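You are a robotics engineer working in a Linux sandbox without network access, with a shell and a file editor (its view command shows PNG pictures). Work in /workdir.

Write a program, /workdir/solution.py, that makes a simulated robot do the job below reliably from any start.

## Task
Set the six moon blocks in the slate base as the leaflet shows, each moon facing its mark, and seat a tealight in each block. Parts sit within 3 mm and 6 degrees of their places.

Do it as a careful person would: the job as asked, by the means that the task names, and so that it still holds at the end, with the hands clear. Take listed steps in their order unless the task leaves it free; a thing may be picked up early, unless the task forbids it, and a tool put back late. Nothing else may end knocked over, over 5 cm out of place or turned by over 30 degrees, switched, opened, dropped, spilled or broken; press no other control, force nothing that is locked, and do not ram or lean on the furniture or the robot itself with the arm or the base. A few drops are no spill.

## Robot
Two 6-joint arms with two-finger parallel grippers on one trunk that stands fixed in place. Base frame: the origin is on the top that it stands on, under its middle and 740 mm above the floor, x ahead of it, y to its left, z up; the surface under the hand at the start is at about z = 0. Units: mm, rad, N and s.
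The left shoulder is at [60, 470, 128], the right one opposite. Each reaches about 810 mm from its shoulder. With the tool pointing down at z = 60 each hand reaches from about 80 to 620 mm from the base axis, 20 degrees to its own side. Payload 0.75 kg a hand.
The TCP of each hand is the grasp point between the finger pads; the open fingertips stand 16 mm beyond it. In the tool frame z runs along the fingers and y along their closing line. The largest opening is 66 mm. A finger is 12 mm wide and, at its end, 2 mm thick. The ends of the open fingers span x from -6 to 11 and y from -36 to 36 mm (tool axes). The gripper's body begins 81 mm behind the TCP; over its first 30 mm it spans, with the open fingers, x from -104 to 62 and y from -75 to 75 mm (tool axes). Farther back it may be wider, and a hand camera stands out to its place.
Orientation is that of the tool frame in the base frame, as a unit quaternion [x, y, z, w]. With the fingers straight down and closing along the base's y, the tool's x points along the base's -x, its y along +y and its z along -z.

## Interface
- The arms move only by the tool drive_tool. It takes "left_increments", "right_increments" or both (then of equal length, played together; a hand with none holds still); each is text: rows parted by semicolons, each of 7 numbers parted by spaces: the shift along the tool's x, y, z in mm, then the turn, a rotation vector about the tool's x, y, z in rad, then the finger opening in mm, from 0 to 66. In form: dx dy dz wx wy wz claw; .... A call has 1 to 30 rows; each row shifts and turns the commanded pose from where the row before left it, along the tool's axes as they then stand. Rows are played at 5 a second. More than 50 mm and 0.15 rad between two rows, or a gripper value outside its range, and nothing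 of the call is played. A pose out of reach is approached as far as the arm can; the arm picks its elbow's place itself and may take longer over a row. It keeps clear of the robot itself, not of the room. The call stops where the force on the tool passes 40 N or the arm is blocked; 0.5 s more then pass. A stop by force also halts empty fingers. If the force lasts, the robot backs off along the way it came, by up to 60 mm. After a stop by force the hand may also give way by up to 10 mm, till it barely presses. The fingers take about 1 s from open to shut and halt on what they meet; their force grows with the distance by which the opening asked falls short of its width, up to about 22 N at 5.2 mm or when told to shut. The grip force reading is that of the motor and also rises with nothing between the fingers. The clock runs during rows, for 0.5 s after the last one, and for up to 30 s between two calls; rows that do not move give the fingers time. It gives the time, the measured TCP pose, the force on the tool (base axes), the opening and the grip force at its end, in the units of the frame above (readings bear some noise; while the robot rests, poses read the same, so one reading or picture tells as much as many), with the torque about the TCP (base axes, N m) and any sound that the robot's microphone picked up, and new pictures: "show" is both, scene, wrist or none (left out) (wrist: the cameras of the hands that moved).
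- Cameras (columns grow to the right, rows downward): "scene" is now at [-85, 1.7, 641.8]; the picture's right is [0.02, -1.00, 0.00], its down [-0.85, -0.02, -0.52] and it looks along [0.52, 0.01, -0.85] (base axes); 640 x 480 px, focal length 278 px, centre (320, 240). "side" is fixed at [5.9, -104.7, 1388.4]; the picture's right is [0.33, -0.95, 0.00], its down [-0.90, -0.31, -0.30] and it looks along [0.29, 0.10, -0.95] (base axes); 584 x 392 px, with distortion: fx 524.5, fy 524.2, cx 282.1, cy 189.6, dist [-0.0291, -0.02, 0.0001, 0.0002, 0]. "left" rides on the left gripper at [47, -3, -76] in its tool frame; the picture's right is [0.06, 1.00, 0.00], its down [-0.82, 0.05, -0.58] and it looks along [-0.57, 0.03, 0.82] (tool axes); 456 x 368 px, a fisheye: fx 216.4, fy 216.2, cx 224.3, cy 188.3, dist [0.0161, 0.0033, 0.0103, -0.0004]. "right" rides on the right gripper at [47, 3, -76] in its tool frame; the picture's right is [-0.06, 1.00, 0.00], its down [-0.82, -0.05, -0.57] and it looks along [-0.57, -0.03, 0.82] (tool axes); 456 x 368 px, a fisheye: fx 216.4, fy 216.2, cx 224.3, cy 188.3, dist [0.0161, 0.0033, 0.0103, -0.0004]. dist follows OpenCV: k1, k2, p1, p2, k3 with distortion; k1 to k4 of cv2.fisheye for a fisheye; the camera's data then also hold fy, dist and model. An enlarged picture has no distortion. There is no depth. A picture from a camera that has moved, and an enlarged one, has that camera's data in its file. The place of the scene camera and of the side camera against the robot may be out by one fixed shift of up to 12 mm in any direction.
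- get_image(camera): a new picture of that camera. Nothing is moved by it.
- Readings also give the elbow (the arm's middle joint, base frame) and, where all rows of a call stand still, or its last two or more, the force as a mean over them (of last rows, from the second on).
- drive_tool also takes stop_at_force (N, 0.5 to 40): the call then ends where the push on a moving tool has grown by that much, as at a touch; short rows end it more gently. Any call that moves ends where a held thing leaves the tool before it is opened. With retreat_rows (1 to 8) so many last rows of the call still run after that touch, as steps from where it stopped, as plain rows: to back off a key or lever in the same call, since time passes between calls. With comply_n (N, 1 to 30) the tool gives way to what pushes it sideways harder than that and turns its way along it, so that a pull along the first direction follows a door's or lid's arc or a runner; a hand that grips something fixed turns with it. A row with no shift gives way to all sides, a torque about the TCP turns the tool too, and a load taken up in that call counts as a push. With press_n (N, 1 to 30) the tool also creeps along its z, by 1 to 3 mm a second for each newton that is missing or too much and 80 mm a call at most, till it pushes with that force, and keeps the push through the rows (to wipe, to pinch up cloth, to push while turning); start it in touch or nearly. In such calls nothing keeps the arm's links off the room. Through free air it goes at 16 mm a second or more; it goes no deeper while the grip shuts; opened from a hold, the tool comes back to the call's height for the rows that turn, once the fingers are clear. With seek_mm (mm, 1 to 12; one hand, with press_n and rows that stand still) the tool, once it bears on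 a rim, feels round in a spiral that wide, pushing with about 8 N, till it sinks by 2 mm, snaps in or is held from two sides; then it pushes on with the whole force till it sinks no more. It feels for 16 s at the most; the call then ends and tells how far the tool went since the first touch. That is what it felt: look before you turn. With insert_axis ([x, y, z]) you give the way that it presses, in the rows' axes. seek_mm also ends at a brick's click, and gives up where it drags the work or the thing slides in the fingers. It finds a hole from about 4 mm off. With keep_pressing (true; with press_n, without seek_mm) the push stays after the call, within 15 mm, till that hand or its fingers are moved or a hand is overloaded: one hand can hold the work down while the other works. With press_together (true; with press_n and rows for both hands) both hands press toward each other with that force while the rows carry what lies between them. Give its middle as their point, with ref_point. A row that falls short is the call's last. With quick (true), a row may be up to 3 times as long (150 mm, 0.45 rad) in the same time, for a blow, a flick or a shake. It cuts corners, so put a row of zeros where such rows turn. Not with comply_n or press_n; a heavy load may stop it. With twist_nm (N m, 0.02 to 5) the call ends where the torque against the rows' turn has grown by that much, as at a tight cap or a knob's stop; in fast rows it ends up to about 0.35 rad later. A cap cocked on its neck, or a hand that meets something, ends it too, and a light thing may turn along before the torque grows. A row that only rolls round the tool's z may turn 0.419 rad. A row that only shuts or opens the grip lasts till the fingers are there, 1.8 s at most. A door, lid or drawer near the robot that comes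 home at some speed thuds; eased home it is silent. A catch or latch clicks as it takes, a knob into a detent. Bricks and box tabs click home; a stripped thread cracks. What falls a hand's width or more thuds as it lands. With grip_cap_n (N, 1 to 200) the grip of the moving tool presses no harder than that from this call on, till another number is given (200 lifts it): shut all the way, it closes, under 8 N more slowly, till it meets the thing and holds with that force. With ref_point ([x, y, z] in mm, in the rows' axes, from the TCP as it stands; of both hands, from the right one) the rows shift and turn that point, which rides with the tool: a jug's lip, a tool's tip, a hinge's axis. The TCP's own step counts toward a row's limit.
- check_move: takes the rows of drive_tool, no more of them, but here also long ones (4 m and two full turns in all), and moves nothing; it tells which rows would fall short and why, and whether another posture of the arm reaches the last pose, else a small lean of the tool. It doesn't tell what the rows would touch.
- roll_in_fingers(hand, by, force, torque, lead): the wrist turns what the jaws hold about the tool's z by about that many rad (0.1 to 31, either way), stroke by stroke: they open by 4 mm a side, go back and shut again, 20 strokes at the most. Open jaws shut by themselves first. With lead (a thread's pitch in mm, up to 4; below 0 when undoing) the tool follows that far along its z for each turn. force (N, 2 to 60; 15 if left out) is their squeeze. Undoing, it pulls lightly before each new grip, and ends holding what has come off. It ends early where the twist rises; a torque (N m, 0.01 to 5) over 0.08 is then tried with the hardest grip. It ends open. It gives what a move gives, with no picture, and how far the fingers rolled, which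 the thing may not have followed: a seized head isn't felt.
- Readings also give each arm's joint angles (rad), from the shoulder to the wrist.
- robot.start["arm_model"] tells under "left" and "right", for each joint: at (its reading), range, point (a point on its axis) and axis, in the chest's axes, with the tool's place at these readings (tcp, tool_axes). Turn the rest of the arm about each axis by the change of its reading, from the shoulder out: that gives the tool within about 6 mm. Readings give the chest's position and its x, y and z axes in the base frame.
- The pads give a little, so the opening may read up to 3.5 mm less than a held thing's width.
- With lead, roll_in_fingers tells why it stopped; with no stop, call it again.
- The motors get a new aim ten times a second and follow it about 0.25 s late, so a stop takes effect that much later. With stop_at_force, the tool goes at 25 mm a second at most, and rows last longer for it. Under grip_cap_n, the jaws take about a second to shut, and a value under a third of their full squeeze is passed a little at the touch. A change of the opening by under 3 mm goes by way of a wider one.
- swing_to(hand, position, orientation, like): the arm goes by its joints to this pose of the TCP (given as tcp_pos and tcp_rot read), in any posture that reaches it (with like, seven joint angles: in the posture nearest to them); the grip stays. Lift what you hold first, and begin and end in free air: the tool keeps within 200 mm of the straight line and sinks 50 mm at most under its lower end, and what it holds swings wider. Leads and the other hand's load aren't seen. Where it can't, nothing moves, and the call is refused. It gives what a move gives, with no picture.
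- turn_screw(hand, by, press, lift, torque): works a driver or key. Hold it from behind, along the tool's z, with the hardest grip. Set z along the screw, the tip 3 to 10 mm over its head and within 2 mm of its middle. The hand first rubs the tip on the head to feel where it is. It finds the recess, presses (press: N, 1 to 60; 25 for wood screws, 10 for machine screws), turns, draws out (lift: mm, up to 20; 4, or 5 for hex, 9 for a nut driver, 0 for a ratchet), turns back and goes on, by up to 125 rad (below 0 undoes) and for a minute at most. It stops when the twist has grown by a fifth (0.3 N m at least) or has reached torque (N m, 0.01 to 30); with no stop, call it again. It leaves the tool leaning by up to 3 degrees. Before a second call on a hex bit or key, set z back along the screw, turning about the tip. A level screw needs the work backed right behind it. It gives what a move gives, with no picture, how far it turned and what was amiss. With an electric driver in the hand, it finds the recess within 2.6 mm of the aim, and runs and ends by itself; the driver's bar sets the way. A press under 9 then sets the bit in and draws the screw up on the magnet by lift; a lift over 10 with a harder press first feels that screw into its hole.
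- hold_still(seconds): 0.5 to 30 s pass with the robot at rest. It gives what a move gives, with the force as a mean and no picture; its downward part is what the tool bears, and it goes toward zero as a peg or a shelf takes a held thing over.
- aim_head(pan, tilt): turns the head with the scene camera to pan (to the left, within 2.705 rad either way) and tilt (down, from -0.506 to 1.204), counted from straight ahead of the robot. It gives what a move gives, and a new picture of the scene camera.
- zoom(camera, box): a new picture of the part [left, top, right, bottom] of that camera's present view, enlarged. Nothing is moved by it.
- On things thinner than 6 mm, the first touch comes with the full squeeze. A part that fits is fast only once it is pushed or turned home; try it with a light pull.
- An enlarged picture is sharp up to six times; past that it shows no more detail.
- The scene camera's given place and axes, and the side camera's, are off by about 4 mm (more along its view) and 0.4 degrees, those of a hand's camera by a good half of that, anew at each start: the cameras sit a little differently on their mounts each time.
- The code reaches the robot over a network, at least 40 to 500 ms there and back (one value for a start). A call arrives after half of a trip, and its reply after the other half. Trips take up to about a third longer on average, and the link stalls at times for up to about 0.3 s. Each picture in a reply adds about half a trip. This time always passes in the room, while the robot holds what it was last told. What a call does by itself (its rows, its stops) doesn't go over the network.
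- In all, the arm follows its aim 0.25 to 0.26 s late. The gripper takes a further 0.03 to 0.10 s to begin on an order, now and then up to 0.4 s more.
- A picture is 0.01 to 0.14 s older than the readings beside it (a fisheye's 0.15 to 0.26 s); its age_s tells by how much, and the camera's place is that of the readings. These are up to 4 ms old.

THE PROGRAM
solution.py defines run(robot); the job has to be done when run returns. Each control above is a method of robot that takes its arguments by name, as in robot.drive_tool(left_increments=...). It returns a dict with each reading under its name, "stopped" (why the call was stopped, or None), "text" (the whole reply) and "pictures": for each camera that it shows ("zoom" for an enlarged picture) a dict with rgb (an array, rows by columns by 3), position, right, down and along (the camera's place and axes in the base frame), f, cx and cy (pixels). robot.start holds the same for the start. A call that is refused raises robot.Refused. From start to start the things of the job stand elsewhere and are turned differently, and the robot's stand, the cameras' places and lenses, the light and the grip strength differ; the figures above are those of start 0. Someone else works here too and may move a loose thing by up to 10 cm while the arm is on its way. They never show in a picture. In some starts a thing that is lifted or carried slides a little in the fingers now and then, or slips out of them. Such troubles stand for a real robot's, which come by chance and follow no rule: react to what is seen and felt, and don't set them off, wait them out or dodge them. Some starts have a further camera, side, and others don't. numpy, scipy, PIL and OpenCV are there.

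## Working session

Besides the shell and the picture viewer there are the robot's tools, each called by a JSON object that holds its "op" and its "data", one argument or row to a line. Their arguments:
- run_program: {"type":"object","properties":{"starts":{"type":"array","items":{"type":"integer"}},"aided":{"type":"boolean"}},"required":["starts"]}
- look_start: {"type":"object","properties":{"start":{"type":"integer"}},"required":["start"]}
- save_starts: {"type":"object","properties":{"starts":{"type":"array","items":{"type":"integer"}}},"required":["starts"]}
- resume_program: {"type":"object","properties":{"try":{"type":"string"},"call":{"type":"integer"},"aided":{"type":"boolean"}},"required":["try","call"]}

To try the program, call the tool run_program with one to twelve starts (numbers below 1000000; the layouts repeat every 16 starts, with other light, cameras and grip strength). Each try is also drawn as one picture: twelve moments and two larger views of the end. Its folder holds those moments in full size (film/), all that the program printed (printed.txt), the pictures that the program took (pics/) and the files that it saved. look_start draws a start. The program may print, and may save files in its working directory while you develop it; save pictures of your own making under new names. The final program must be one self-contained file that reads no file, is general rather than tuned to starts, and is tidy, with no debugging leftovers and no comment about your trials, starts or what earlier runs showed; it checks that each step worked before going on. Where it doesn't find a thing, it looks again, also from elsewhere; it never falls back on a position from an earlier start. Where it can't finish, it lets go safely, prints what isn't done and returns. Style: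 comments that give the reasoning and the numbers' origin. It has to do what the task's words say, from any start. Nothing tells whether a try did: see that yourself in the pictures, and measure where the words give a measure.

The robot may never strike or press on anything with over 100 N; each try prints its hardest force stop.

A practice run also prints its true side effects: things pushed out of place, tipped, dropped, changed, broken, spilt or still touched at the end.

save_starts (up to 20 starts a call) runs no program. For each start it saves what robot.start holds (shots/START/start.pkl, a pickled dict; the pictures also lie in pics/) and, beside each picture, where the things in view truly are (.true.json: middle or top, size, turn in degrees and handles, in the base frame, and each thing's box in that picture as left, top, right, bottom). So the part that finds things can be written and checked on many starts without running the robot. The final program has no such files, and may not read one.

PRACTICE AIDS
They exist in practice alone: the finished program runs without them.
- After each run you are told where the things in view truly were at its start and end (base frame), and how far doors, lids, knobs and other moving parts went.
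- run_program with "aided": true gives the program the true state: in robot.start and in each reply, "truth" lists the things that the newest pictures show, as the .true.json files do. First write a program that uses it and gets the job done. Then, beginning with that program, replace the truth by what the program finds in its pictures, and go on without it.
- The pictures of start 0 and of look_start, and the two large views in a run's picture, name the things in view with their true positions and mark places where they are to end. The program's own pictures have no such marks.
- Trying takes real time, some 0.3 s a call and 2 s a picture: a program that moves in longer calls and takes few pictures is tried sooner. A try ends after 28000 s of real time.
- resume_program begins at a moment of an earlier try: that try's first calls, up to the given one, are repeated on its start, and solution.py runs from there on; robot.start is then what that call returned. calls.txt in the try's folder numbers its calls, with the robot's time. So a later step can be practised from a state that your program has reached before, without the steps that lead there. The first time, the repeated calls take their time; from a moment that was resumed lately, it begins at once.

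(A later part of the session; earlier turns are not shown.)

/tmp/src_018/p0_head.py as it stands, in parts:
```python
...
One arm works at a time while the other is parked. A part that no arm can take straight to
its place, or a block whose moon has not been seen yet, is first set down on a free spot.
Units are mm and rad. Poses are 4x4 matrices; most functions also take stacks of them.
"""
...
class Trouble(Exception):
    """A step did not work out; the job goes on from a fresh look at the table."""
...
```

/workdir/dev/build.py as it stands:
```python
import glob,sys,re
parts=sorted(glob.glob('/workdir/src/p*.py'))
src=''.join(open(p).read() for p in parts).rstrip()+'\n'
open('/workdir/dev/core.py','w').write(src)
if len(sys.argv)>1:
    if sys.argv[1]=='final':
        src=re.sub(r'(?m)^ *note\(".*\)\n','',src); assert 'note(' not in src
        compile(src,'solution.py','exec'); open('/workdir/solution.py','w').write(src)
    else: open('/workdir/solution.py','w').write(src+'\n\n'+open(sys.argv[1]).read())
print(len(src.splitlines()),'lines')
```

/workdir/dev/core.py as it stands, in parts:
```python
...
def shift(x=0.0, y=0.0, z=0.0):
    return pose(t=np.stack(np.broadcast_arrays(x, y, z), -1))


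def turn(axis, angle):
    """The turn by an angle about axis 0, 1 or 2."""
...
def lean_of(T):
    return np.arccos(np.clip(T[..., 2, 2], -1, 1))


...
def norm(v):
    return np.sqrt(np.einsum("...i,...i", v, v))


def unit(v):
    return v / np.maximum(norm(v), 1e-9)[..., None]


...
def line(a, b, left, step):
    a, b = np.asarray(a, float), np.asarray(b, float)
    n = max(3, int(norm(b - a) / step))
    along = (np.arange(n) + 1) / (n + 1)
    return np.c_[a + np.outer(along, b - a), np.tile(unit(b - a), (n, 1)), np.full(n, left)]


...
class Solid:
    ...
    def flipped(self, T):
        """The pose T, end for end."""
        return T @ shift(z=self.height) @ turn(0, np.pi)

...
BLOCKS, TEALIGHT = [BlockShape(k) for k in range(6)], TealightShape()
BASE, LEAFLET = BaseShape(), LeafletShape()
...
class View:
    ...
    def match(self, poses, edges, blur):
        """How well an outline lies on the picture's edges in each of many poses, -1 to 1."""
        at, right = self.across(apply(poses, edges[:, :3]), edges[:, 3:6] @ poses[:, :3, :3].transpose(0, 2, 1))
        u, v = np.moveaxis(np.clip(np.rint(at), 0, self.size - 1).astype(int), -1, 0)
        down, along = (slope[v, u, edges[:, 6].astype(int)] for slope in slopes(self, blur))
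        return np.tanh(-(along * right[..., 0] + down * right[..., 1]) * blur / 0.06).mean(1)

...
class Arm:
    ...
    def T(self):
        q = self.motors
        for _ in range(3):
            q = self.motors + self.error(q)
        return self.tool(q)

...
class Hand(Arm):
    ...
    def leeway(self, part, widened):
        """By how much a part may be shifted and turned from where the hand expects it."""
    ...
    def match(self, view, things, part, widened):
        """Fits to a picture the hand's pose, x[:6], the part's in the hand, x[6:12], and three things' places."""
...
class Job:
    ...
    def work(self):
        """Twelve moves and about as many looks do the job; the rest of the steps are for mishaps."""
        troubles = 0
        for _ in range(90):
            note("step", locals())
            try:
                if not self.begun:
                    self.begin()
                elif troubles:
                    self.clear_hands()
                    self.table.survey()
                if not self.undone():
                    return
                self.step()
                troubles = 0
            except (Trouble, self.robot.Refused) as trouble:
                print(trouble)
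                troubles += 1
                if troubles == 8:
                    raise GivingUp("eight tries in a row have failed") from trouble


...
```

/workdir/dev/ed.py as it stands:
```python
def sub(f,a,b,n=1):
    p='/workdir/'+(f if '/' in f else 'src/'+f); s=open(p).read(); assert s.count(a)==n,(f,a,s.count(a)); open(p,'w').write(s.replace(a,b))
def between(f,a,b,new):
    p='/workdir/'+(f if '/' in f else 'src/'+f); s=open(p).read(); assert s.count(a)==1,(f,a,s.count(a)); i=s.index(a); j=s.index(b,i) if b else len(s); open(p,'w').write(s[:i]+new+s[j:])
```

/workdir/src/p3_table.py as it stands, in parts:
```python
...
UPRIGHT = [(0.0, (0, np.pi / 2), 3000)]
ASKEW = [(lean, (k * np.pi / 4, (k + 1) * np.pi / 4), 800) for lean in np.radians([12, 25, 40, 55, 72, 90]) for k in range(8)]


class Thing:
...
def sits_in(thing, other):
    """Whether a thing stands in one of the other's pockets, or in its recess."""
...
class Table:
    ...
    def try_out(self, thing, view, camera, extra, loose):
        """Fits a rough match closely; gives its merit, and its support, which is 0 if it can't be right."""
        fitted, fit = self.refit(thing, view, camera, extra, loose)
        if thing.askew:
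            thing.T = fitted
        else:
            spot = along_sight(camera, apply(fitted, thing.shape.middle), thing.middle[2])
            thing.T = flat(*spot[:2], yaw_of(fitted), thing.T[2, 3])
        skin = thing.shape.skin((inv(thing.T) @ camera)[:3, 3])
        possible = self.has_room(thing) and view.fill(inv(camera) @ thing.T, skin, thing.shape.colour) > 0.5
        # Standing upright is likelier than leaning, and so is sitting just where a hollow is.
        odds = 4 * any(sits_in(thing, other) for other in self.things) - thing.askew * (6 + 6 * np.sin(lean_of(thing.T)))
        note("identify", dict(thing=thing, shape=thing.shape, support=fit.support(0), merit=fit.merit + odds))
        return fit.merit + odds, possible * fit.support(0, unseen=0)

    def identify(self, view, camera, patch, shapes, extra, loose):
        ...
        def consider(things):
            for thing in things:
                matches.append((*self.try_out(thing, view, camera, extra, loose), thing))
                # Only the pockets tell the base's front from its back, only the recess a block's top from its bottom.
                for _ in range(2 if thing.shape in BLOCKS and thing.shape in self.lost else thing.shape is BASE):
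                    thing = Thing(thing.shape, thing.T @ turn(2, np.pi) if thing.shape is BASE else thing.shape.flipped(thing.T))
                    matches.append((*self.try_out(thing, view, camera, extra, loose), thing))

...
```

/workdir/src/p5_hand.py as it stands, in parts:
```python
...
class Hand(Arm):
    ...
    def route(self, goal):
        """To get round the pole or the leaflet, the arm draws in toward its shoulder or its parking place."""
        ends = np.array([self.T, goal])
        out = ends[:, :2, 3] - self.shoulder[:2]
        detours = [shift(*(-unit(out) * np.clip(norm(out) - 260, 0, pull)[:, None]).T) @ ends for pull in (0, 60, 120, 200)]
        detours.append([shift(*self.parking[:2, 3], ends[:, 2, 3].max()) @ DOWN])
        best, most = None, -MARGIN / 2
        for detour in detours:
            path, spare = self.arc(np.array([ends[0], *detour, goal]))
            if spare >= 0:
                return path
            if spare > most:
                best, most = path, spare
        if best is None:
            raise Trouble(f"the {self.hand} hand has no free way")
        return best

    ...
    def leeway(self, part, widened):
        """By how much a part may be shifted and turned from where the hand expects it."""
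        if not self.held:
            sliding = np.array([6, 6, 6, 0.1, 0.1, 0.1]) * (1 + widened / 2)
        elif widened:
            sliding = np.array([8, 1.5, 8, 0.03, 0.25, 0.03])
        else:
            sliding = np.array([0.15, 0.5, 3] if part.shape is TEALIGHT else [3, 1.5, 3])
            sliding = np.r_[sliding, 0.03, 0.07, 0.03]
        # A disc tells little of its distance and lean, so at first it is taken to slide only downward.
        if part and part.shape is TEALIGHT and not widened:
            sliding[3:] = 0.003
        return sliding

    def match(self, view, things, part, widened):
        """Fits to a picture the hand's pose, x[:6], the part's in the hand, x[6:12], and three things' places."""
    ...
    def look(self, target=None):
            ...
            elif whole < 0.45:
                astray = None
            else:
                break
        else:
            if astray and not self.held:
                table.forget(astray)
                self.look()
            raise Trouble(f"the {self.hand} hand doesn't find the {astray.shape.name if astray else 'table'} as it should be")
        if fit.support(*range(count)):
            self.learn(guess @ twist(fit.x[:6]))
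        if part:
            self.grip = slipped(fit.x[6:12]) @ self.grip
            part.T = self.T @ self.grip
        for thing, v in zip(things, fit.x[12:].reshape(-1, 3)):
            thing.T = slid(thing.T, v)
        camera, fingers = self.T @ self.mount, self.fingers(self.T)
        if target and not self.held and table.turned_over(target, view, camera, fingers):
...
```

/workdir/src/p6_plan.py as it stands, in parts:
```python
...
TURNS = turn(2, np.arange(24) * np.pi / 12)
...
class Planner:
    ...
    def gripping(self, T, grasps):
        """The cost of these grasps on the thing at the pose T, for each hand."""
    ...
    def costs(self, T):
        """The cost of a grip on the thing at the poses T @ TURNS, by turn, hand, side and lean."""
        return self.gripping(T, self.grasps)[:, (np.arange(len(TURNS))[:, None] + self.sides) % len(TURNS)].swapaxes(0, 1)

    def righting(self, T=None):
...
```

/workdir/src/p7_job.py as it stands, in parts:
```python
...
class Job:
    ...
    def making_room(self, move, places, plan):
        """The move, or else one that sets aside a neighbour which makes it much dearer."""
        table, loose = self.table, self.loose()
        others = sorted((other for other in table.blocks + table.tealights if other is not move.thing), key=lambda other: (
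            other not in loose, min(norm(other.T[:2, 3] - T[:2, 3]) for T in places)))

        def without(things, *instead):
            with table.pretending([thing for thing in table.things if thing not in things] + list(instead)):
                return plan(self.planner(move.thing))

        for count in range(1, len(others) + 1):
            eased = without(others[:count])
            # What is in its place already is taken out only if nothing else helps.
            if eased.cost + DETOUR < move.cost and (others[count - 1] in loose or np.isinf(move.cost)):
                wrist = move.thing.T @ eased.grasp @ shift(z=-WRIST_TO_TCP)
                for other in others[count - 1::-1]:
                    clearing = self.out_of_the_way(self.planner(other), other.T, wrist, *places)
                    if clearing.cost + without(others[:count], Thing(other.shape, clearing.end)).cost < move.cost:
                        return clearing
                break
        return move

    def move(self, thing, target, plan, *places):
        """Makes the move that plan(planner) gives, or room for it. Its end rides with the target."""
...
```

```bash
cd /workdir; cat dev/brief.py; python3 dev/brief.py runs/021_start114 runs/021_start115 runs/021_start119 runs/021_start121 2>&1 | cut -c1-220 | head -90
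```

```text
import sys,re
for r in sys.argv[1:]:
    L=open('/workdir/runs/%s/notes.txt'%r).read().split('\n'); out=[]; cur=None
    for l in L:
        if l.startswith('plan'): cur=[l.replace(' block','').replace('direct','d').replace('best','b')]; out.append(cur)
        elif l.startswith('###') and not l.startswith('### real') or l.startswith(('peek','mount')): out.append([l[:110]]); 
        elif cur is not None:
            m=re.match(r'\s+(line_up|entered) off (\S+)',l)
            if m: cur.append(m[1][0]+'%.1f'%float(m[2]))
            elif 'gripped' in l: cur.append('G')
            elif 'WIDE' in l: cur.append('W')
            elif l.strip().startswith('closeup'): cur.append('c'+re.search(r'sup (\S+)',l)[1])
    print('==',r); print('\n'.join(' '.join(c) for c in out))
Traceback (most recent call last):
  File "/workdir/dev/brief.py", line 3, in <module>
    L=open('/workdir/runs/%s/notes.txt'%r).read().split('\n'); out=[]; cur=None
      ~~~~^^^^^^^^^^^^^^^^^^^^^^^^^^^^^^^^
FileNotFoundError: [Errno 2] No such file or directory: '/workdir/runs/runs/021_start114/notes.txt'
```

View /workdir/runs/021_start119/film.png

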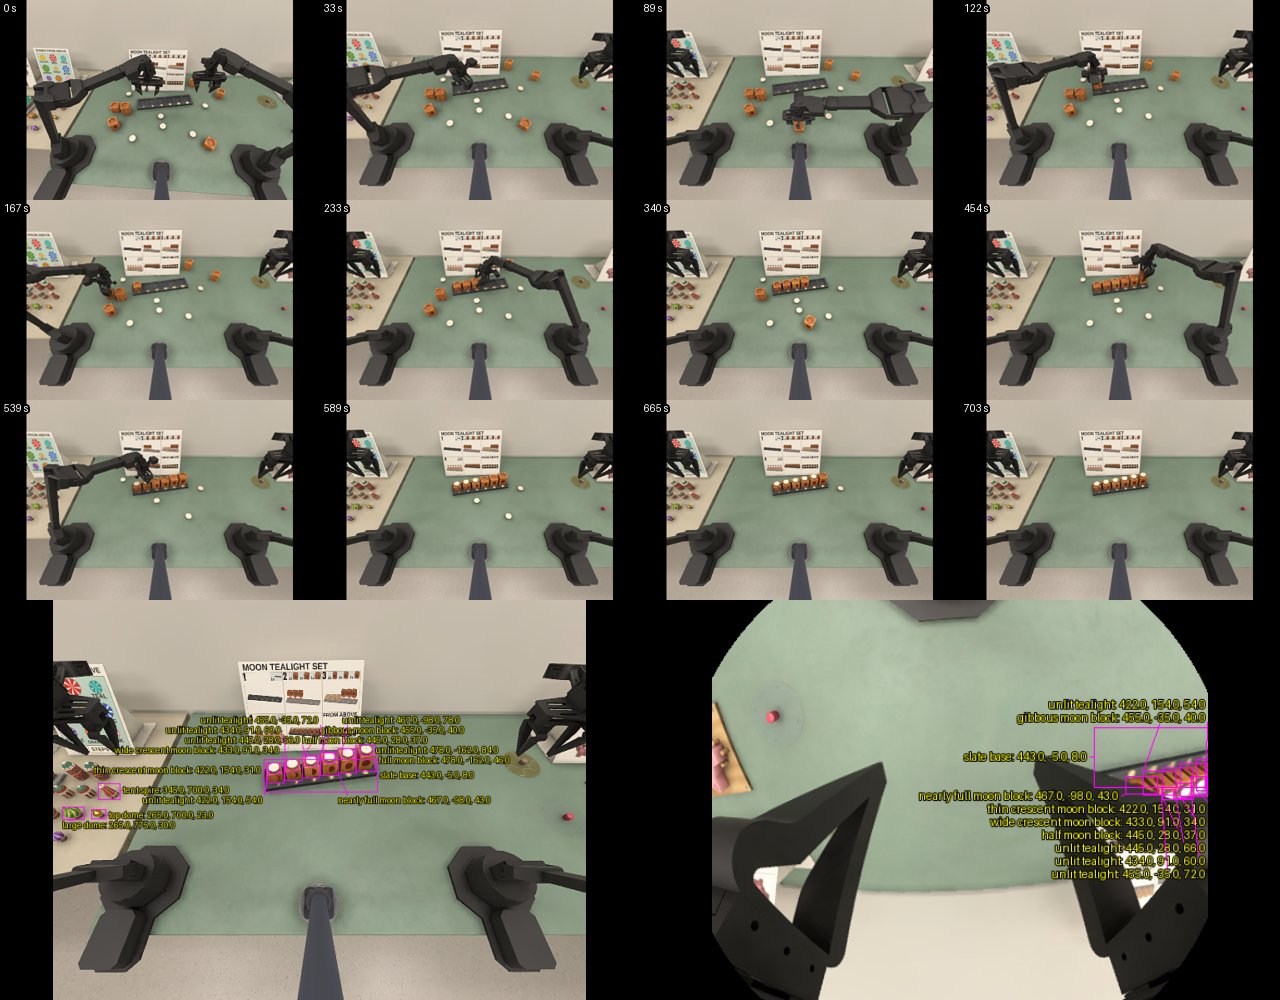

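```bash
cd /workdir; python3 dev/brief.py 021_start114 021_start115 021_start119 021_start121 2>&1 | cut -c1-200
```

```text
== 021_start114
mount {'x': array([-0.66,  1.57, -3.95])}
mount {'x': array([-6.63, -1.48,  3.99])}
peek {'moon': array([-1.  ,  1.  , -0.63,  0.  ])}
plan thin crescent [ 260. -243.]  0.1 right final tilt 0 l0.4 G l1.1 e-0.0 c1.0
plan wide crescent [273. 421.]  5.1 left via [210.  40.] tilt 0 l0.8 G c1.0
plan wide crescent [210.  40.]  0.1 right final tilt 8 l0.6 G l1.6 l1.1 e0.6 c0.9
plan half moon [ 343. -360.]  0.1 right final tilt 8 l1.1 G l1.5 e0.3 c0.98
plan gibbous moon [319. 206.]  2.1 left final tilt 30 l0.8 G l1.4 e0.8 c1.0
peek {'moon': array([-1.  , -0.34, -1.  ,  1.  ])}
plan nearly full moon [ 506. -301.]  2.6 right final tilt 36 l0.7 G l1.6 e0.8 c1.0
plan full moon [531. 326.]  0.4 left final tilt 8 l0.9 G l1.2 e0.6 c1.0
plan tealight [274. -65.]  0.0 right final tilt 0 l1.7 l1.7 l1.3 G l0.6 e-0.3 c1.0
plan tealight [ 200. -156.]  0.0 right final tilt 0 l1.7 l0.9 G l1.1 e0.7 c1.0
plan tealight [ 115. -308.]  0.2 right final tilt 8 l3.0 l0.9 G l1.0 e0.6 c1.0
plan tealight [130. -41.]  0.9 right final tilt 23 l2.1 l1.0 G l2.5 l2.0 l1.8 l1.0 e0.8 c1.0
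plan tealight [322. 340.]  0.9 left final tilt 16 l1.0 G l0.4 e0.4 c1.0
plan tealight [216. 180.]  0.3 left final tilt 8 l1.0 G l1.2 e1.2 c1.0
### All six blocks are set, each with its tealight.
== 021_start115
mount {'x': array([-3.72,  0.12, -1.89])}
mount {'x': array([-2.46, -1.75, -0.46])}
peek {'moon': array([ 1., -1.,  0.,  0.])}
plan thin crescent [115. -35.]  0.1 left final tilt 0 l3.5 l1.4 G l1.2 e0.6 c1.0
plan wide crescent [541. 332.]  0.4 left final tilt 16 l0.5 G l1.1 e0.6 c1.0
peek {'moon': array([ 1., -1., -1., -1.])}
plan half moon [ 335. -181.]  5.0 right via [150. -20.] tilt 0 l1.8 l1.4 G c1.0
plan half moon [151. -19.]  0.0 left final tilt 0 l1.9 l1.2 G l2.5 l1.8 l0.9 e0.6 c1.0
plan gibbous moon [496. 413.]  0.3 left final tilt 8 l0.3 G l1.7 l2.1 l1.3 e1.0 c1.0
plan nearly full moon [476. -70.]  3.9 left final tilt 36 l6.4 l4.6 l1.1 G l1.0 e1.3 c0.97
peek {'moon': array([ 1.  ,  0.  , -1.  , -0.95])}
plan full moon [194. 403.]  3.7 left final tilt 36 l1.0 G l2.2 l1.1 e7.3 e5.4 e-0.1 c1.0
plan tealight [282. 361.]  0.0 left final tilt 0 l1.4 G l0.2 e1.8 c1.0
plan tealight [483. 190.]  0.0 left final tilt 0 l2.6 l2.1 l1.0 G l1.5 e1.4 c1.0
plan tealight [111. 209.]  0.0 left final tilt 0 l0.8 G l0.7 e-0.1 c1.0
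plan tealight [478.  88.]  1.0 left final tilt 8 l2.7 l1.3 G l2.2 l1.6 l0.9 e0.5 c1.0
plan tealight [207. 179.]  1.1 left final tilt 23 l1.3 G l0.7 e1.0 c1.0
plan tealight [221.  60.]  0.2 right final tilt 8 l1.6 G l1.6 e0.8 c1.0
### All six blocks are set, each with its tealight.
== 021_start119
mount {'x': array([-2.49, -3.3 , -1.57])}
mount {'x': array([-2.18, -1.51,  2.29])}
peek {'moon': array([ 0. ,  1. , -1. , -0.5])}
plan thin crescent [ 147. -263.]  5.1 right via [130.   0.] tilt 0 l1.0 G c0.99
plan thin crescent [131.  -0.]  0.1 left final tilt 0 l2.1 l1.4 G l1.2 e1.0 c1.0
peek {'moon': array([ 1.  , -1.  , -1.  , -0.56])}
plan wide crescent [359. 331.]  0.1 left final tilt 8 l0.7 G l0.8 e0.1 c1.0
peek {'moon': array([ 1.  , -1.  , -0.48, -0.99])}
plan half moon [ 526. -421.]  5.8 right final tilt 30 l1.0 G l1.8 l0.6 e1.8 c1.0
plan gibbous moon [232. 299.]  2.8 left final tilt 30 l0.8 G l2.0 l1.0 e5.2 e0.2 c1.0
peek {'moon': array([ 0.,  0., -1., -1.])}
peek {'moon': array([ 0.,  0., -1., -1.])}
peek {'moon': array([ 0.,  0., -1., -1.])}
plan nearly full moon [ 642. -234.]  7.8 right via [150. -60.] tilt 30 l0.4 G c1.0
plan nearly full moon [152. -61.]  0.8 right final tilt 16 l0.5 G l1.2 e0.4 c0.99
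plan full moon [344. 251.]  5.2 left via [130.   0.] tilt 0 l1.3 G W c1.0
plan full moon [130.  -0.]  0.2 right final tilt 8 l0.6 G l1.2 e0.2 c1.0
plan tealight [156. 172.]  0.0 left final tilt 0 l1.5 G l0.2 e1.4 c1.0
plan tealight [242.   0.]  0.2 left final tilt 8 l1.0 G l0.3 e-0.0 c1.0
plan tealight [498. 273.]  0.9 left final tilt 23 l1.4 G l0.5 e0.6 c1.0
plan tealight [ 203. -179.]  1.4 right final tilt 23 l1.2 G l0.6 e0.3 c1.0
plan tealight [314.  17.]  0.6 right final tilt 16 l0.4 G l1.0 e0.5 c1.0
plan tealight [ 419. -295.]  0.2 right final tilt 8 l0.2 G l0.3 e0.2 c1.0
### All six blocks are set, each with its tealight.
== 021_start121
mount {'x': array([-3.76, -0.84,  0.22])}
mount {'x': array([-7.3 , -0.39,  4.17])}
peek {'moon': array([-1.  ,  0.  , -0.57, -1.  ])}
plan thin crescent [188. -91.]  1.2 left final tilt 16 l2.2 l1.2 G l1.6 e1.2 c1.0
plan wide crescent [304. 361.]  0.6 left final tilt 16 l0.4 G l2.4 l1.2 e2.6 e0.6 c1.0
plan half moon [ 282. -396.]  0.0 right final tilt 0 l2.1 l1.6 l0.8 G l2.6 l1.0 e1.1 c1.0
plan gibbous moon [113. 264.]  5.1 left via [210. -40.] tilt 8 l1.2 G c0.98
plan gibbous moon [210. -43.]  0.0 right final tilt 0 l0.7 G l1.6 e0.4 c1.0
peek {'moon': array([ 1., -1., -1., -1.])}
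plan nearly full moon [ 447. -398.]  0.0 right final tilt 0 l1.4 G l1.9 l1.4 e0.7 c1.0
peek {'moon': array([-1.  ,  1.  , -0.99, -1.  ])}
plan full moon [445. 253.]  5.1 left via [210. -40.] tilt 8 l0.2 G c0.99
plan full moon [211. -40.]  0.0 right final tilt 0 l2.0 l2.3 l1.1 G l1.7 l1.6 l1.4 e0.4 c1.0
plan tealight [206. 258.]  0.1 left final tilt 8 l1.7 l1.6 G l0.5 e0.7 c1.0
plan tealight [229. 162.]  0.7 left final tilt 16 l1.6 G l2.0 l1.4 e0.8 c1.0
plan tealight [235.  98.]  0.8 right final tilt 16 l1.0 G W l2.7 l1.3 e1.1 c0.98
plan tealight [  39. -199.]  0.0 right final tilt 0 l0.7 G l2.3 l2.7 l2.6 l3.0 l1.9 e0.9 c1.0
plan tealight [ 134. -198.]  0.0 right final tilt 0 l1.0 G l0.5 e-0.5 c1.0
plan tealight [125.  23.]  0.0 right final tilt 0 l1.8 l0.9 G l0.4 e0.2 c1.0
### All six blocks are set, each with its tealight.
```

```bash
cd /workdir; export OMP_NUM_THREADS=1; cp -r src /tmp/src_021; python3 - <<'EOF'
import sys; sys.path.insert(0,'dev')
from ed import *
sub('p0_head.py','''its place, or a block whose moon has not been seen yet, is first set down on a free spot.
Units''','''its place, or a block whose moon no camera can see, is first set down on a free spot. Each
step follows from what the map shows, so a part that was moved or has fallen is simply
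found again, stood up if need be, and taken once more.

Units''')
sub('p3_table.py','''ASKEW = [(lean, (k * np.pi / 4, (k + 1) * np.pi / 4), 800) for lean in np.radians([12, 25, 40, 55, 72, 90]) for k in range(8)]''',
'''ASKEW = [(lean, (k * np.pi / 4, (k + 1) * np.pi / 4), 800)
         for lean in np.radians([12, 25, 40, 55, 72, 90]) for k in range(8)]''')
sub('p3_table.py','''        odds = 4 * any(sits_in(thing, other) for other in self.things) - thing.askew * (6 + 6 * np.sin(lean_of(thing.T)))
''','''        odds = 4 * any(sits_in(thing, other) for other in self.things)
        odds -= thing.askew * (6 + 6 * np.sin(lean_of(thing.T)))
''')
sub('p3_table.py','''                for _ in range(2 if thing.shape in BLOCKS and thing.shape in self.lost else thing.shape is BASE):
                    thing = Thing(thing.shape, thing.T @ turn(2, np.pi) if thing.shape is BASE else thing.shape.flipped(thing.T))
''','''                # A fit the wrong way round may come nearer than the rough match did, so a block is tried twice more.
                shape = thing.shape
                for _ in range(2 if shape in BLOCKS and shape in self.lost else shape is BASE):
                    thing = Thing(shape, thing.T @ turn(2, np.pi) if shape is BASE else shape.flipped(thing.T))
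''')
sub('p5_hand.py','''        detours = [shift(*(-unit(out) * np.clip(norm(out) - 260, 0, pull)[:, None]).T) @ ends for pull in (0, 60, 120, 200)]
''','''        detours = [shift(*(-unit(out) * np.clip(norm(out) - 260, 0, pull)[:, None]).T) @ ends
                   for pull in (0, 60, 120, 200)]
''')
sub('p5_hand.py','''            raise Trouble(f"the {self.hand} hand doesn't find the {astray.shape.name if astray else 'table'} as it should be")
''','''            name = astray.shape.name if astray else "table"
            raise Trouble(f"the {self.hand} hand doesn't find the {name} as it should be")
''')
between('p5_hand.py','''        if not self.held:
            sliding = np.array([6''','''        return sliding
''','''        if not self.held:
            sliding = np.array([6, 6, 6, 0.1, 0.1, 0.1]) * (1 + widened / 2)
        elif widened:
            # Between the pads a part can slide and swing, but hardly move along the closing line.
            sliding = np.array([8, 1.5, 8, 0.03, 0.25, 0.03])
        elif part.shape is TEALIGHT:
            # A disc tells little of its distance and lean, so at first it is taken to slide only downward.
            sliding = np.array([0.15, 0.5, 3, 0, 0, 0])
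        else:
            sliding = np.array([3, 1.5, 3, 0.03, 0.07, 0.03])
        if part and part.shape is TEALIGHT and not widened:
            sliding[3:] = 0.003
''')
sub('p6_plan.py','''        return self.gripping(T, self.grasps)[:, (np.arange(len(TURNS))[:, None] + self.sides) % len(TURNS)].swapaxes(0, 1)
''','''        facing = (np.arange(len(TURNS))[:, None] + self.sides) % len(TURNS)
        return self.gripping(T, self.grasps)[:, facing].swapaxes(0, 1)
''')
sub('p7_job.py','''        others = sorted((other for other in table.blocks + table.tealights if other is not move.thing), key=lambda other: (
            other not in loose, min(norm(other.T[:2, 3] - T[:2, 3]) for T in places)))
''','''        others = [other for other in table.blocks + table.tealights if other is not move.thing]
        others.sort(key=lambda other: (other not in loose, min(norm(other.T[:2, 3] - T[:2, 3]) for T in places)))
''')
EOF
grep -n "def leeway" -A20 src/p5_hand.py
```

```text
124:    def leeway(self, part, widened):
125-        """By how much a part may be shifted and turned from where the hand expects it."""
126-        if not self.held:
127-            sliding = np.array([6, 6, 6, 0.1, 0.1, 0.1]) * (1 + widened / 2)
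128-        elif widened:
129-            # Between the pads a part can slide and swing, but hardly move along the closing line.
130-            sliding = np.array([8, 1.5, 8, 0.03, 0.25, 0.03])
131-        elif part.shape is TEALIGHT:
132-            # A disc tells little of its distance and lean, so at first it is taken to slide only downward.
133-            sliding = np.array([0.15, 0.5, 3, 0, 0, 0])
134-        else:
135-            sliding = np.array([3, 1.5, 3, 0.03, 0.07, 0.03])
136-        if part and part.shape is TEALIGHT and not widened:
137-            sliding[3:] = 0.003
138-        return sliding
139-
140-    def match(self, view, things, part, widened):
141-        """Fits to a picture the hand's pose, x[:6], the part's in the hand, x[6:12], and three things' places."""
142-        guess, practised = self.T, len(self.lessons) > 1
143-
144-        def members(x):
```

```bash
cd /workdir; export OMP_NUM_THREADS=1; python3 - <<'EOF'
import sys; sys.path.insert(0,'dev')
from ed import *
between('p5_hand.py','''    def leeway(self''','''    def match(self''','''    def leeway(self, part, widened):
        """By how much a part may be shifted and turned from where the hand expects it.

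        Between the pads it can slide and swing, but hardly move along the closing line. A disc tells
        little of its distance and lean, so at first a tealight is taken to slide only downward.
        """
        disc = part and part.shape is TEALIGHT and not widened
        if not self.held:
            shifts, turns = [6 + 3 * widened] * 3, [0.1 + 0.05 * widened] * 3
        elif widened:
            shifts, turns = [8, 1.5, 8], [0.03, 0.25, 0.03]
        else:
            shifts, turns = [0.15, 0.5, 3] if disc else [3, 1.5, 3], [0.03, 0.07, 0.03]
        return np.r_[shifts, [0.003] * 3 if disc else turns]

''')
sub('p7_job.py','''            except (Trouble, self.robot.Refused) as trouble:
                print(trouble)''','''            # A fit to a poor picture can leave numpy without a solution, which is a ValueError.
            except (Trouble, self.robot.Refused, ValueError) as trouble:
                print(trouble)''')
EOF
python3 dev/build.py dev/x_full.py; awk 'length>120' dev/core.py; python3 -m pyflakes dev/core.py 2>&1 | grep -v "undefined name 'note'" | head
```

```text
1888 lines
python3.13: No module named pyflakes
```

{"op": "run_program", "data": {
  "starts": [128,129,130,131,132,133,134,135]
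}}

```text
start 128: the program ran to its end; ended at 650 s after 316 calls; force stops 0; side effects: none; picture: runs/022_start128/film.png
truly, at the start (base frame, mm): slate base middle [427.0, 55.0, 8.0], turned -91.0 degrees; thin crescent moon block middle [139.0, -78.0, 23.0], turned -108.0 degrees; wide crescent moon block middle [485.0, 343.0, 26.0], turned 5.0 degrees; half moon block middle [375.0, -384.0, 29.0], turned 30.0 degrees; gibbous moon block middle [315.0, 438.0, 32.0], turned 54.0 degrees; nearly full moon block middle [528.0, 71.0, 35.0], turned -15.0 degrees; full moon block middle [511.0, 423.0, 38.0], turned -64.0 degrees; unlit tealight middle [412.0, 302.0, 9.0], turned 89.0 degrees; unlit tealight middle [294.0, 184.0, 9.0], turned -78.0 degrees; unlit tealight middle [524.0, 203.0, 9.0], turned -52.0 degrees; unlit tealight middle [434.0, -190.0, 9.0], turned 124.0 degrees; unlit tealight middle [379.0, -277.0, 9.0], turned -166.0 degrees; unlit tealight middle [309.0, 32.0, 9.0], turned -36.0 degrees; leaflet middle [680.0, 121.0, 133.0], turned -90.0 degrees
truly, at the end (base frame, mm): slate base middle [427.0, 55.0, 8.0], turned -91.0 degrees; thin crescent moon block middle [437.0, 214.0, 31.0], turned -91.0 degrees; wide crescent moon block middle [436.0, 151.0, 34.0], turned -91.0 degrees; half moon block middle [435.0, 86.0, 37.0], turned -91.0 degrees; gibbous moon block middle [433.0, 23.0, 40.0], turned -91.0 degrees; nearly full moon block middle [433.0, -41.0, 43.0], turned -91.0 degrees; full moon block middle [430.0, -106.0, 46.0], turned -91.0 degrees; unlit tealight middle [434.0, 23.0, 72.0], turned 58.0 degrees; unlit tealight middle [437.0, 151.0, 60.0], turned -122.0 degrees; unlit tealight middle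 [435.0, 87.0, 66.0], turned -124.0 degrees; unlit tealight middle [433.0, -40.0, 78.0], turned 89.0 degrees; unlit tealight middle [430.0, -106.0, 84.0], turned -93.0 degrees; unlit tealight middle [437.0, 214.0, 54.0], turned -82.0 degrees; new pane middle [260.0, -700.0, 12.0], turned -70.0 degrees; cracked pane middle [495.0, -670.0, 12.0], turned -90.0 degrees; top dome middle [265.0, 800.0, 23.0], turned -90.0 degrees
the left hand doesn't find the gibbous moon block as it should be
All six blocks are set, each with its tealight.
real 774 cpu 81

start 129: the program ran to its end; ended at 639 s after 284 calls; force stops 0; side effects: none; picture: runs/022_start129/film.png
truly, at the start (base frame, mm): slate base middle [336.0, -4.0, 8.0], turned -90.0 degrees; thin crescent moon block middle [223.0, -361.0, 23.0], turned -114.0 degrees; wide crescent moon block middle [198.0, 360.0, 26.0], turned 33.0 degrees; half moon block middle [113.0, -238.0, 29.0], turned 49.0 degrees; gibbous moon block middle [172.0, 264.0, 32.0], turned 91.0 degrees; nearly full moon block middle [464.0, -204.0, 35.0], turned -111.0 degrees; full moon block middle [462.0, 218.0, 38.0], turned 12.0 degrees; unlit tealight middle [174.0, -84.0, 9.0], turned 17.0 degrees; unlit tealight middle [292.0, 268.0, 9.0], turned 164.0 degrees; unlit tealight middle [456.0, 103.0, 9.0], turned 78.0 degrees; unlit tealight middle [180.0, 86.0, 9.0], turned 13.0 degrees; unlit tealight middle [320.0, -360.0, 9.0], turned -59.0 degrees; unlit tealight middle [247.0, -159.0, 9.0], turned 0.0 degrees; leaflet middle [629.0, -30.0, 133.0], turned -90.0 degrees
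truly, at the end (base frame, mm): slate base middle [336.0, -4.0, 8.0], turned -90.0 degrees; thin crescent moon block middle [343.0, 156.0, 31.0], turned -90.0 degrees; wide crescent moon block middle [343.0, 93.0, 34.0], turned -90.0 degrees; half moon block middle [342.0, 28.0, 37.0], turned -90.0 degrees; gibbous moon block middle [343.0, -35.0, 40.0], turned -90.0 degrees; nearly full moon block middle [343.0, -99.0, 43.0], turned -90.0 degrees; full moon block middle [343.0, -164.0, 46.0], turned -90.0 degrees; unlit tealight middle [343.0, -163.0, 84.0], turned -44.0 degrees; unlit tealight middle [343.0, 93.0, 60.0], turned 72.0 degrees; unlit tealight middle [342.0, 29.0, 66.0], turned 49.0 degrees; unlit tealight middle [344.0, 156.0, 54.0], turned -81.0 degrees; unlit tealight middle [344.0, -35.0, 72.0], turned -144.0 degrees; unlit tealight middle [342.0, -99.0, 78.0], turned 67.0 degrees; tent spire middle [295.0, 700.0, 34.0], turned -90.0 degrees; top dome middle [215.0, 700.0, 23.0], turned -90.0 degrees; new pane middle [210.0, -800.0, 12.0], turned -70.0 degrees
All six blocks are set, each with its tealight.
real 707 cpu 73

start 130: the program ran to its end; ended at 599 s after 328 calls; force stops 0; side effects: none; picture: runs/022_start130/film.png
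truly, at the start (base frame, mm): slate base middle [421.0, -44.0, 8.0], turned 78.0 degrees; thin crescent moon block middle [258.0, -245.0, 23.0], turned 144.0 degrees; wide crescent moon block middle [271.0, 417.0, 26.0], turned -17.0 degrees; half moon block middle [340.0, -362.0, 29.0], turned 121.0 degrees; gibbous moon block middle [316.0, 203.0, 32.0], turned -3.0 degrees; nearly full moon block middle [502.0, -304.0, 35.0], turned -28.0 degrees; full moon block middle [529.0, 323.0, 38.0], turned -92.0 degrees; unlit tealight middle [213.0, 177.0, 9.0], turned -87.0 degrees; unlit tealight middle [127.0, -44.0, 9.0], turned -166.0 degrees; unlit tealight middle [320.0, 337.0, 9.0], turned 171.0 degrees; unlit tealight middle [271.0, -67.0, 9.0], turned 61.0 degrees; unlit tealight middle [113.0, -310.0, 9.0], turned -112.0 degrees; unlit tealight middle [198.0, -158.0, 9.0], turned -68.0 degrees; leaflet middle [629.0, -30.0, 133.0], turned -90.0 degrees
truly, at the end (base frame, mm): slate base middle [421.0, -44.0, 8.0], turned 78.0 degrees; thin crescent moon block middle [382.0, -199.0, 31.0], turned 78.0 degrees; wide crescent moon block middle [395.0, -137.0, 34.0], turned 79.0 degrees; half moon block middle [407.0, -75.0, 37.0], turned 79.0 degrees; gibbous moon block middle [421.0, -12.0, 40.0], turned 77.0 degrees; nearly full moon block middle [433.0, 51.0, 43.0], turned 79.0 degrees; full moon block middle [447.0, 114.0, 46.0], turned 78.0 degrees; unlit tealight middle [447.0, 114.0, 84.0], turned 79.0 degrees; unlit tealight middle [382.0, -199.0, 54.0], turned 108.0 degrees; unlit tealight middle [432.0, 51.0, 78.0], turned 138.0 degrees; unlit tealight middle [420.0, -12.0, 72.0], turned -67.0 degrees; unlit tealight middle [394.0, -136.0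, 60.0], turned 68.0 degrees; unlit tealight middle [407.0, -74.0, 66.0], turned -107.0 degrees; tent spire middle [295.0, 700.0, 34.0], turned -90.0 degrees; top dome middle [215.0, 700.0, 23.0], turned -90.0 degrees; large dome middle [215.0, 775.0, 30.0], turned -90.0 degrees
the left hand doesn't find the nearly full moon block as it should be
All six blocks are set, each with its tealight.
real 768 cpu 89

start 131: the program ran to its end; ended at 640 s after 300 calls; force stops 0; side effects: none; picture: runs/022_start131/film.png
truly, at the start (base frame, mm): slate base middle [378.0, 70.0, 8.0], turned -90.0 degrees; thin crescent moon block middle [116.0, -36.0, 23.0], turned -4.0 degrees; wide crescent moon block middle [544.0, 331.0, 26.0], turned -89.0 degrees; half moon block middle [336.0, -181.0, 29.0], turned 31.0 degrees; gibbous moon block middle [498.0, 411.0, 32.0], turned 46.0 degrees; nearly full moon block middle [476.0, -71.0, 35.0], turned -47.0 degrees; full moon block middle [197.0, 402.0, 38.0], turned 120.0 degrees; unlit tealight middle [113.0, 208.0, 9.0], turned 82.0 degrees; unlit tealight middle [485.0, 189.0, 9.0], turned 0.0 degrees; unlit tealight middle [480.0, 87.0, 9.0], turned -5.0 degrees; unlit tealight middle [284.0, 360.0, 9.0], turned -106.0 degrees; unlit tealight middle [208.0, 178.0, 9.0], turned 49.0 degrees; unlit tealight middle [222.0, 60.0, 9.0], turned 171.0 degrees; cracked pane middle [445.0, -670.0, 12.0], turned -90.0 degrees; new pane middle [210.0, -700.0, 12.0], turned -70.0 degrees; leaflet middle [629.0, 70.0, 133.0], turned -90.0 degrees
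truly, at the end (base frame, mm): slate base middle [378.0, 70.0, 8.0], turned -90.0 degrees; thin crescent moon block middle [385.0, 231.0, 31.0], turned -90.0 degrees; wide crescent moon block middle [385.0, 166.0, 34.0], turned -91.0 degrees; half moon block middle [385.0, 103.0, 37.0], turned -90.0 degrees; gibbous moon block middle [385.0, 38.0, 40.0], turned -90.0 degrees; nearly full moon block middle [386.0, -25.0, 43.0], turned -90.0 degrees; full moon block middle [385.0, -89.0, 46.0], turned -90.0 degrees; unlit tealight middle [386.0, 103.0, 66.0], turned -107.0 degrees; unlit tealight middle [386.0, 166.0, 60.0], turned -156.0 degrees; unlit tealight middle [385.0, 38.0, 72.0], turned -65.0 degrees; unlit tealight middle [386.0, -26.0, 78.0], turned 177.0 degrees; unlit tealight middle [385.0, 231.0, 54.0], turned -142.0 degrees; unlit tealight middle [384.0, -89.0, 84.0], turned 149.0 degrees; new pane middle [210.0, -700.0, 12.0], turned -70.0 degrees; cracked pane middle [445.0, -670.0, 12.0], turned -90.0 degrees; tent spire middle [295.0, 800.0, 34.0], turned -90.0 degrees
the left hand doesn't find the full moon block as it should be
All six blocks are set, each with its tealight.
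real 736 cpu 79

start 132: the program ran to its end; ended at 669 s after 284 calls; force stops 0; side effects: none; picture: runs/022_start132/film.png
truly, at the start (base frame, mm): slate base middle [228.0, 70.0, 8.0], turned -90.0 degrees; thin crescent moon block middle [374.0, -292.0, 23.0], turned -18.0 degrees; wide crescent moon block middle [349.0, 414.0, 26.0], turned -130.0 degrees; half moon block middle [80.0, -175.0, 29.0], turned -174.0 degrees; gibbous moon block middle [141.0, 277.0, 32.0], turned -75.0 degrees; nearly full moon block middle [404.0, -189.0, 35.0], turned 115.0 degrees; full moon block middle [107.0, 94.0, 38.0], turned -131.0 degrees; unlit tealight middle [114.0, 199.0, 9.0], turned 115.0 degrees; unlit tealight middle [197.0, 322.0, 9.0], turned -169.0 degrees; unlit tealight middle [83.0, 7.0, 9.0], turned -21.0 degrees; unlit tealight middle [17.0, 99.0, 9.0], turned -101.0 degrees; unlit tealight middle [191.0, -187.0, 9.0], turned 166.0 degrees; unlit tealight middle [320.0, 82.0, 9.0], turned -79.0 degrees; leaflet middle [470.0, 87.0, 133.0], turned -91.0 degrees
truly, at the end (base frame, mm): slate base middle [228.0, 70.0, 8.0], turned -90.0 degrees; thin crescent moon block middle [235.0, 230.0, 31.0], turned -90.0 degrees; wide crescent moon block middle [235.0, 166.0, 34.0], turned -90.0 degrees; half moon block middle [235.0, 102.0, 37.0], turned -91.0 degrees; gibbous moon block middle [235.0, 38.0, 40.0], turned -90.0 degrees; nearly full moon block middle [234.0, -25.0, 43.0], turned -90.0 degrees; full moon block middle [236.0, -89.0, 46.0], turned -90.0 degrees; unlit tealight middle [234.0, 166.0, 60.0], turned 148.0 degrees; unlit tealight middle [235.0, 38.0, 72.0], turned -74.0 degrees; unlit tealight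 middle [235.0, -89.0, 84.0], turned -161.0 degrees; unlit tealight middle [236.0, 230.0, 54.0], turned -148.0 degrees; unlit tealight middle [234.0, -25.0, 78.0], turned -36.0 degrees; unlit tealight middle [235.0, 103.0, 66.0], turned -3.0 degrees; cracked pane middle [295.0, -670.0, 12.0], turned -90.0 degrees; new pane middle [60.0, -700.0, 12.0], turned -70.0 degrees
All six blocks are set, each with its tealight.
real 751 cpu 76

start 133: the program ran to its end; ended at 626 s after 339 calls; force stops 0; side effects: none; picture: runs/022_start133/film.png
truly, at the start (base frame, mm): slate base middle [422.0, -7.0, 8.0], turned -91.0 degrees; thin crescent moon block middle [141.0, -116.0, 23.0], turned 81.0 degrees; wide crescent moon block middle [394.0, 319.0, 26.0], turned 49.0 degrees; half moon block middle [218.0, -351.0, 29.0], turned 87.0 degrees; gibbous moon block middle [147.0, 245.0, 32.0], turned 150.0 degrees; nearly full moon block middle [478.0, -302.0, 35.0], turned -173.0 degrees; full moon block middle [522.0, 305.0, 38.0], turned -171.0 degrees; unlit tealight middle [252.0, 163.0, 9.0], turned -115.0 degrees; unlit tealight middle [334.0, 166.0, 9.0], turned -167.0 degrees; unlit tealight middle [518.0, 2.0, 9.0], turned 18.0 degrees; unlit tealight middle [236.0, 23.0, 9.0], turned -30.0 degrees; unlit tealight middle [523.0, 113.0, 9.0], turned 4.0 degrees; unlit tealight middle [216.0, -179.0, 9.0], turned 85.0 degrees; leaflet middle [679.0, 20.0, 133.0], turned -90.0 degrees
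truly, at the end (base frame, mm): slate base middle [423.0, -7.0, 8.0], turned -91.0 degrees; thin crescent moon block middle [432.0, 154.0, 31.0], turned -90.0 degrees; wide crescent moon block middle [431.0, 89.0, 34.0], turned -90.0 degrees; half moon block middle [430.0, 25.0, 37.0], turned -91.0 degrees; gibbous moon block middle [430.0, -39.0, 40.0], turned -90.0 degrees; nearly full moon block middle [429.0, -103.0, 43.0], turned -91.0 degrees; full moon block middle [428.0, -166.0, 46.0], turned -91.0 degrees; unlit tealight middle [432.0, 154.0, 54.0], turned -2.0 degrees; unlit tealight middle [430.0, 24.0, 66.0], turned 83.0 degrees; unlit tealight middle [430.0, -39.0, 72.0], turned 36.0 degrees; unlit tealight middle [429.0, -103.0, 78.0], turned 29.0 degrees; unlit tealight middle [430.0, 89.0, 60.0], turned -35.0 degrees; unlit tealight middle [427.0, -166.0, 84.0], turned -109.0 degrees; top dome middle [265.0, 750.0, 23.0], turned -90.0 degrees; tent spire middle [345.0, 750.0, 34.0], turned -90.0 degrees; new pane middle [260.0, -750.0, 12.0], turned -70.0 degrees
All six blocks are set, each with its tealight.
real 757 cpu 83

start 134: the program ran to its end; ended at 539 s after 285 calls; force stops 0; side effects: none; picture: runs/022_start134/film.png
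truly, at the start (base frame, mm): slate base middle [328.0, 70.0, 8.0], turned -90.0 degrees; thin crescent moon block middle [196.0, -260.0, 23.0], turned 44.0 degrees; wide crescent moon block middle [361.0, 334.0, 26.0], turned -90.0 degrees; half moon block middle [334.0, -344.0, 29.0], turned 19.0 degrees; gibbous moon block middle [188.0, 98.0, 32.0], turned -134.0 degrees; nearly full moon block middle [562.0, -221.0, 35.0], turned -121.0 degrees; full moon block middle [422.0, 111.0, 38.0], turned 78.0 degrees; unlit tealight middle [193.0, 264.0, 9.0], turned -132.0 degrees; unlit tealight middle [477.0, 412.0, 9.0], turned 175.0 degrees; unlit tealight middle [238.0, -63.0, 9.0], turned -138.0 degrees; unlit tealight middle [227.0, 394.0, 9.0], turned -120.0 degrees; unlit tealight middle [121.0, -22.0, 9.0], turned 66.0 degrees; unlit tealight middle [80.0, 118.0, 9.0], turned 153.0 degrees; leaflet middle [579.0, 70.0, 133.0], turned -90.0 degrees
truly, at the end (base frame, mm): slate base middle [328.0, 70.0, 8.0], turned -90.0 degrees; thin crescent moon block middle [335.0, 230.0, 31.0], turned -90.0 degrees; wide crescent moon block middle [335.0, 167.0, 34.0], turned -90.0 degrees; half moon block middle [335.0, 102.0, 37.0], turned -90.0 degrees; gibbous moon block middle [335.0, 38.0, 40.0], turned -89.0 degrees; nearly full moon block middle [334.0, -26.0, 43.0], turned -90.0 degrees; full moon block middle [335.0, -89.0, 46.0], turned -90.0 degrees; unlit tealight middle [334.0, 103.0, 66.0], turned 32.0 degrees; unlit tealight middle [336.0, 167.0, 60.0], turned -178.0 degrees; unlit tealight middle [333.0, -26.0, 78.0], turned -70.0 degrees; unlit tealight middle [336.0, 39.0, 72.0], turned -87.0 degrees; unlit tealight middle [334.0, -89.0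, 84.0], turned 38.0 degrees; unlit tealight middle [335.0, 230.0, 54.0], turned 16.0 degrees; cracked pane middle [395.0, -670.0, 12.0], turned -90.0 degrees; new pane middle [160.0, -700.0, 12.0], turned -70.0 degrees; tent spire middle [245.0, 800.0, 34.0], turned -90.0 degrees
All six blocks are set, each with its tealight.
real 644 cpu 76

start 135: the program ran to its end; ended at 730 s after 392 calls; force stops 0; side effects: none; picture: runs/022_start135/film.png
truly, at the start (base frame, mm): slate base middle [443.0, -5.0, 8.0], turned -80.0 degrees; thin crescent moon block middle [149.0, -261.0, 23.0], turned 53.0 degrees; wide crescent moon block middle [361.0, 331.0, 26.0], turned 103.0 degrees; half moon block middle [528.0, -420.0, 29.0], turned -29.0 degrees; gibbous moon block middle [235.0, 299.0, 32.0], turned -63.0 degrees; nearly full moon block middle [644.0, -234.0, 35.0], turned 59.0 degrees; full moon block middle [346.0, 252.0, 38.0], turned 98.0 degrees; unlit tealight middle [500.0, 274.0, 9.0], turned 18.0 degrees; unlit tealight middle [158.0, 173.0, 9.0], turned 55.0 degrees; unlit tealight middle [244.0, 1.0, 9.0], turned -13.0 degrees; unlit tealight middle [316.0, 18.0, 9.0], turned 68.0 degrees; unlit tealight middle [204.0, -178.0, 9.0], turned -128.0 degrees; unlit tealight middle [420.0, -294.0, 9.0], turned -13.0 degrees; leaflet middle [653.0, 56.0, 133.0], turned -87.0 degrees
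truly, at the end (base frame, mm): slate base middle [443.0, -5.0, 8.0], turned -80.0 degrees; thin crescent moon block middle [422.0, 154.0, 31.0], turned -81.0 degrees; wide crescent moon block middle [434.0, 91.0, 34.0], turned -80.0 degrees; half moon block middle [445.0, 27.0, 37.0], turned -79.0 degrees; gibbous moon block middle [455.0, -35.0, 40.0], turned -81.0 degrees; nearly full moon block middle [467.0, -98.0, 43.0], turned -80.0 degrees; full moon block middle [478.0, -162.0, 46.0], turned -80.0 degrees; unlit tealight middle [445.0, 27.0, 66.0], turned -111.0 degrees; unlit tealight middle [433.0, 91.0, 60.0], turned -79.0 degrees; unlit tealight middle [422.0, 154.0, 54.0], turned 88.0 degrees; unlit tealight middle [467.0, -98.0, 78.0], turned 47.0 degrees; unlit tealight middle [455.0, -35.0, 72.0], turned -30.0 degrees; unlit tealight middle [477.0, -161.0, 84.0], turned -95.0 degrees; top dome middle [265.0, 700.0, 23.0], turned -90.0 degrees; tent spire middle [345.0, 700.0, 34.0], turned -90.0 degrees; large dome middle [265.0, 775.0, 30.0], turned -90.0 degrees
the left arm fell short: stopped in row 10 (left hand): the held thing left the tool; the commanded pose is now the measured one
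the right arm fell short: stopped in row 17 (right hand): the held thing left the tool; the commanded pose is now the measured one
All six blocks are set, each with its tealight.
real 870 cpu 97
```

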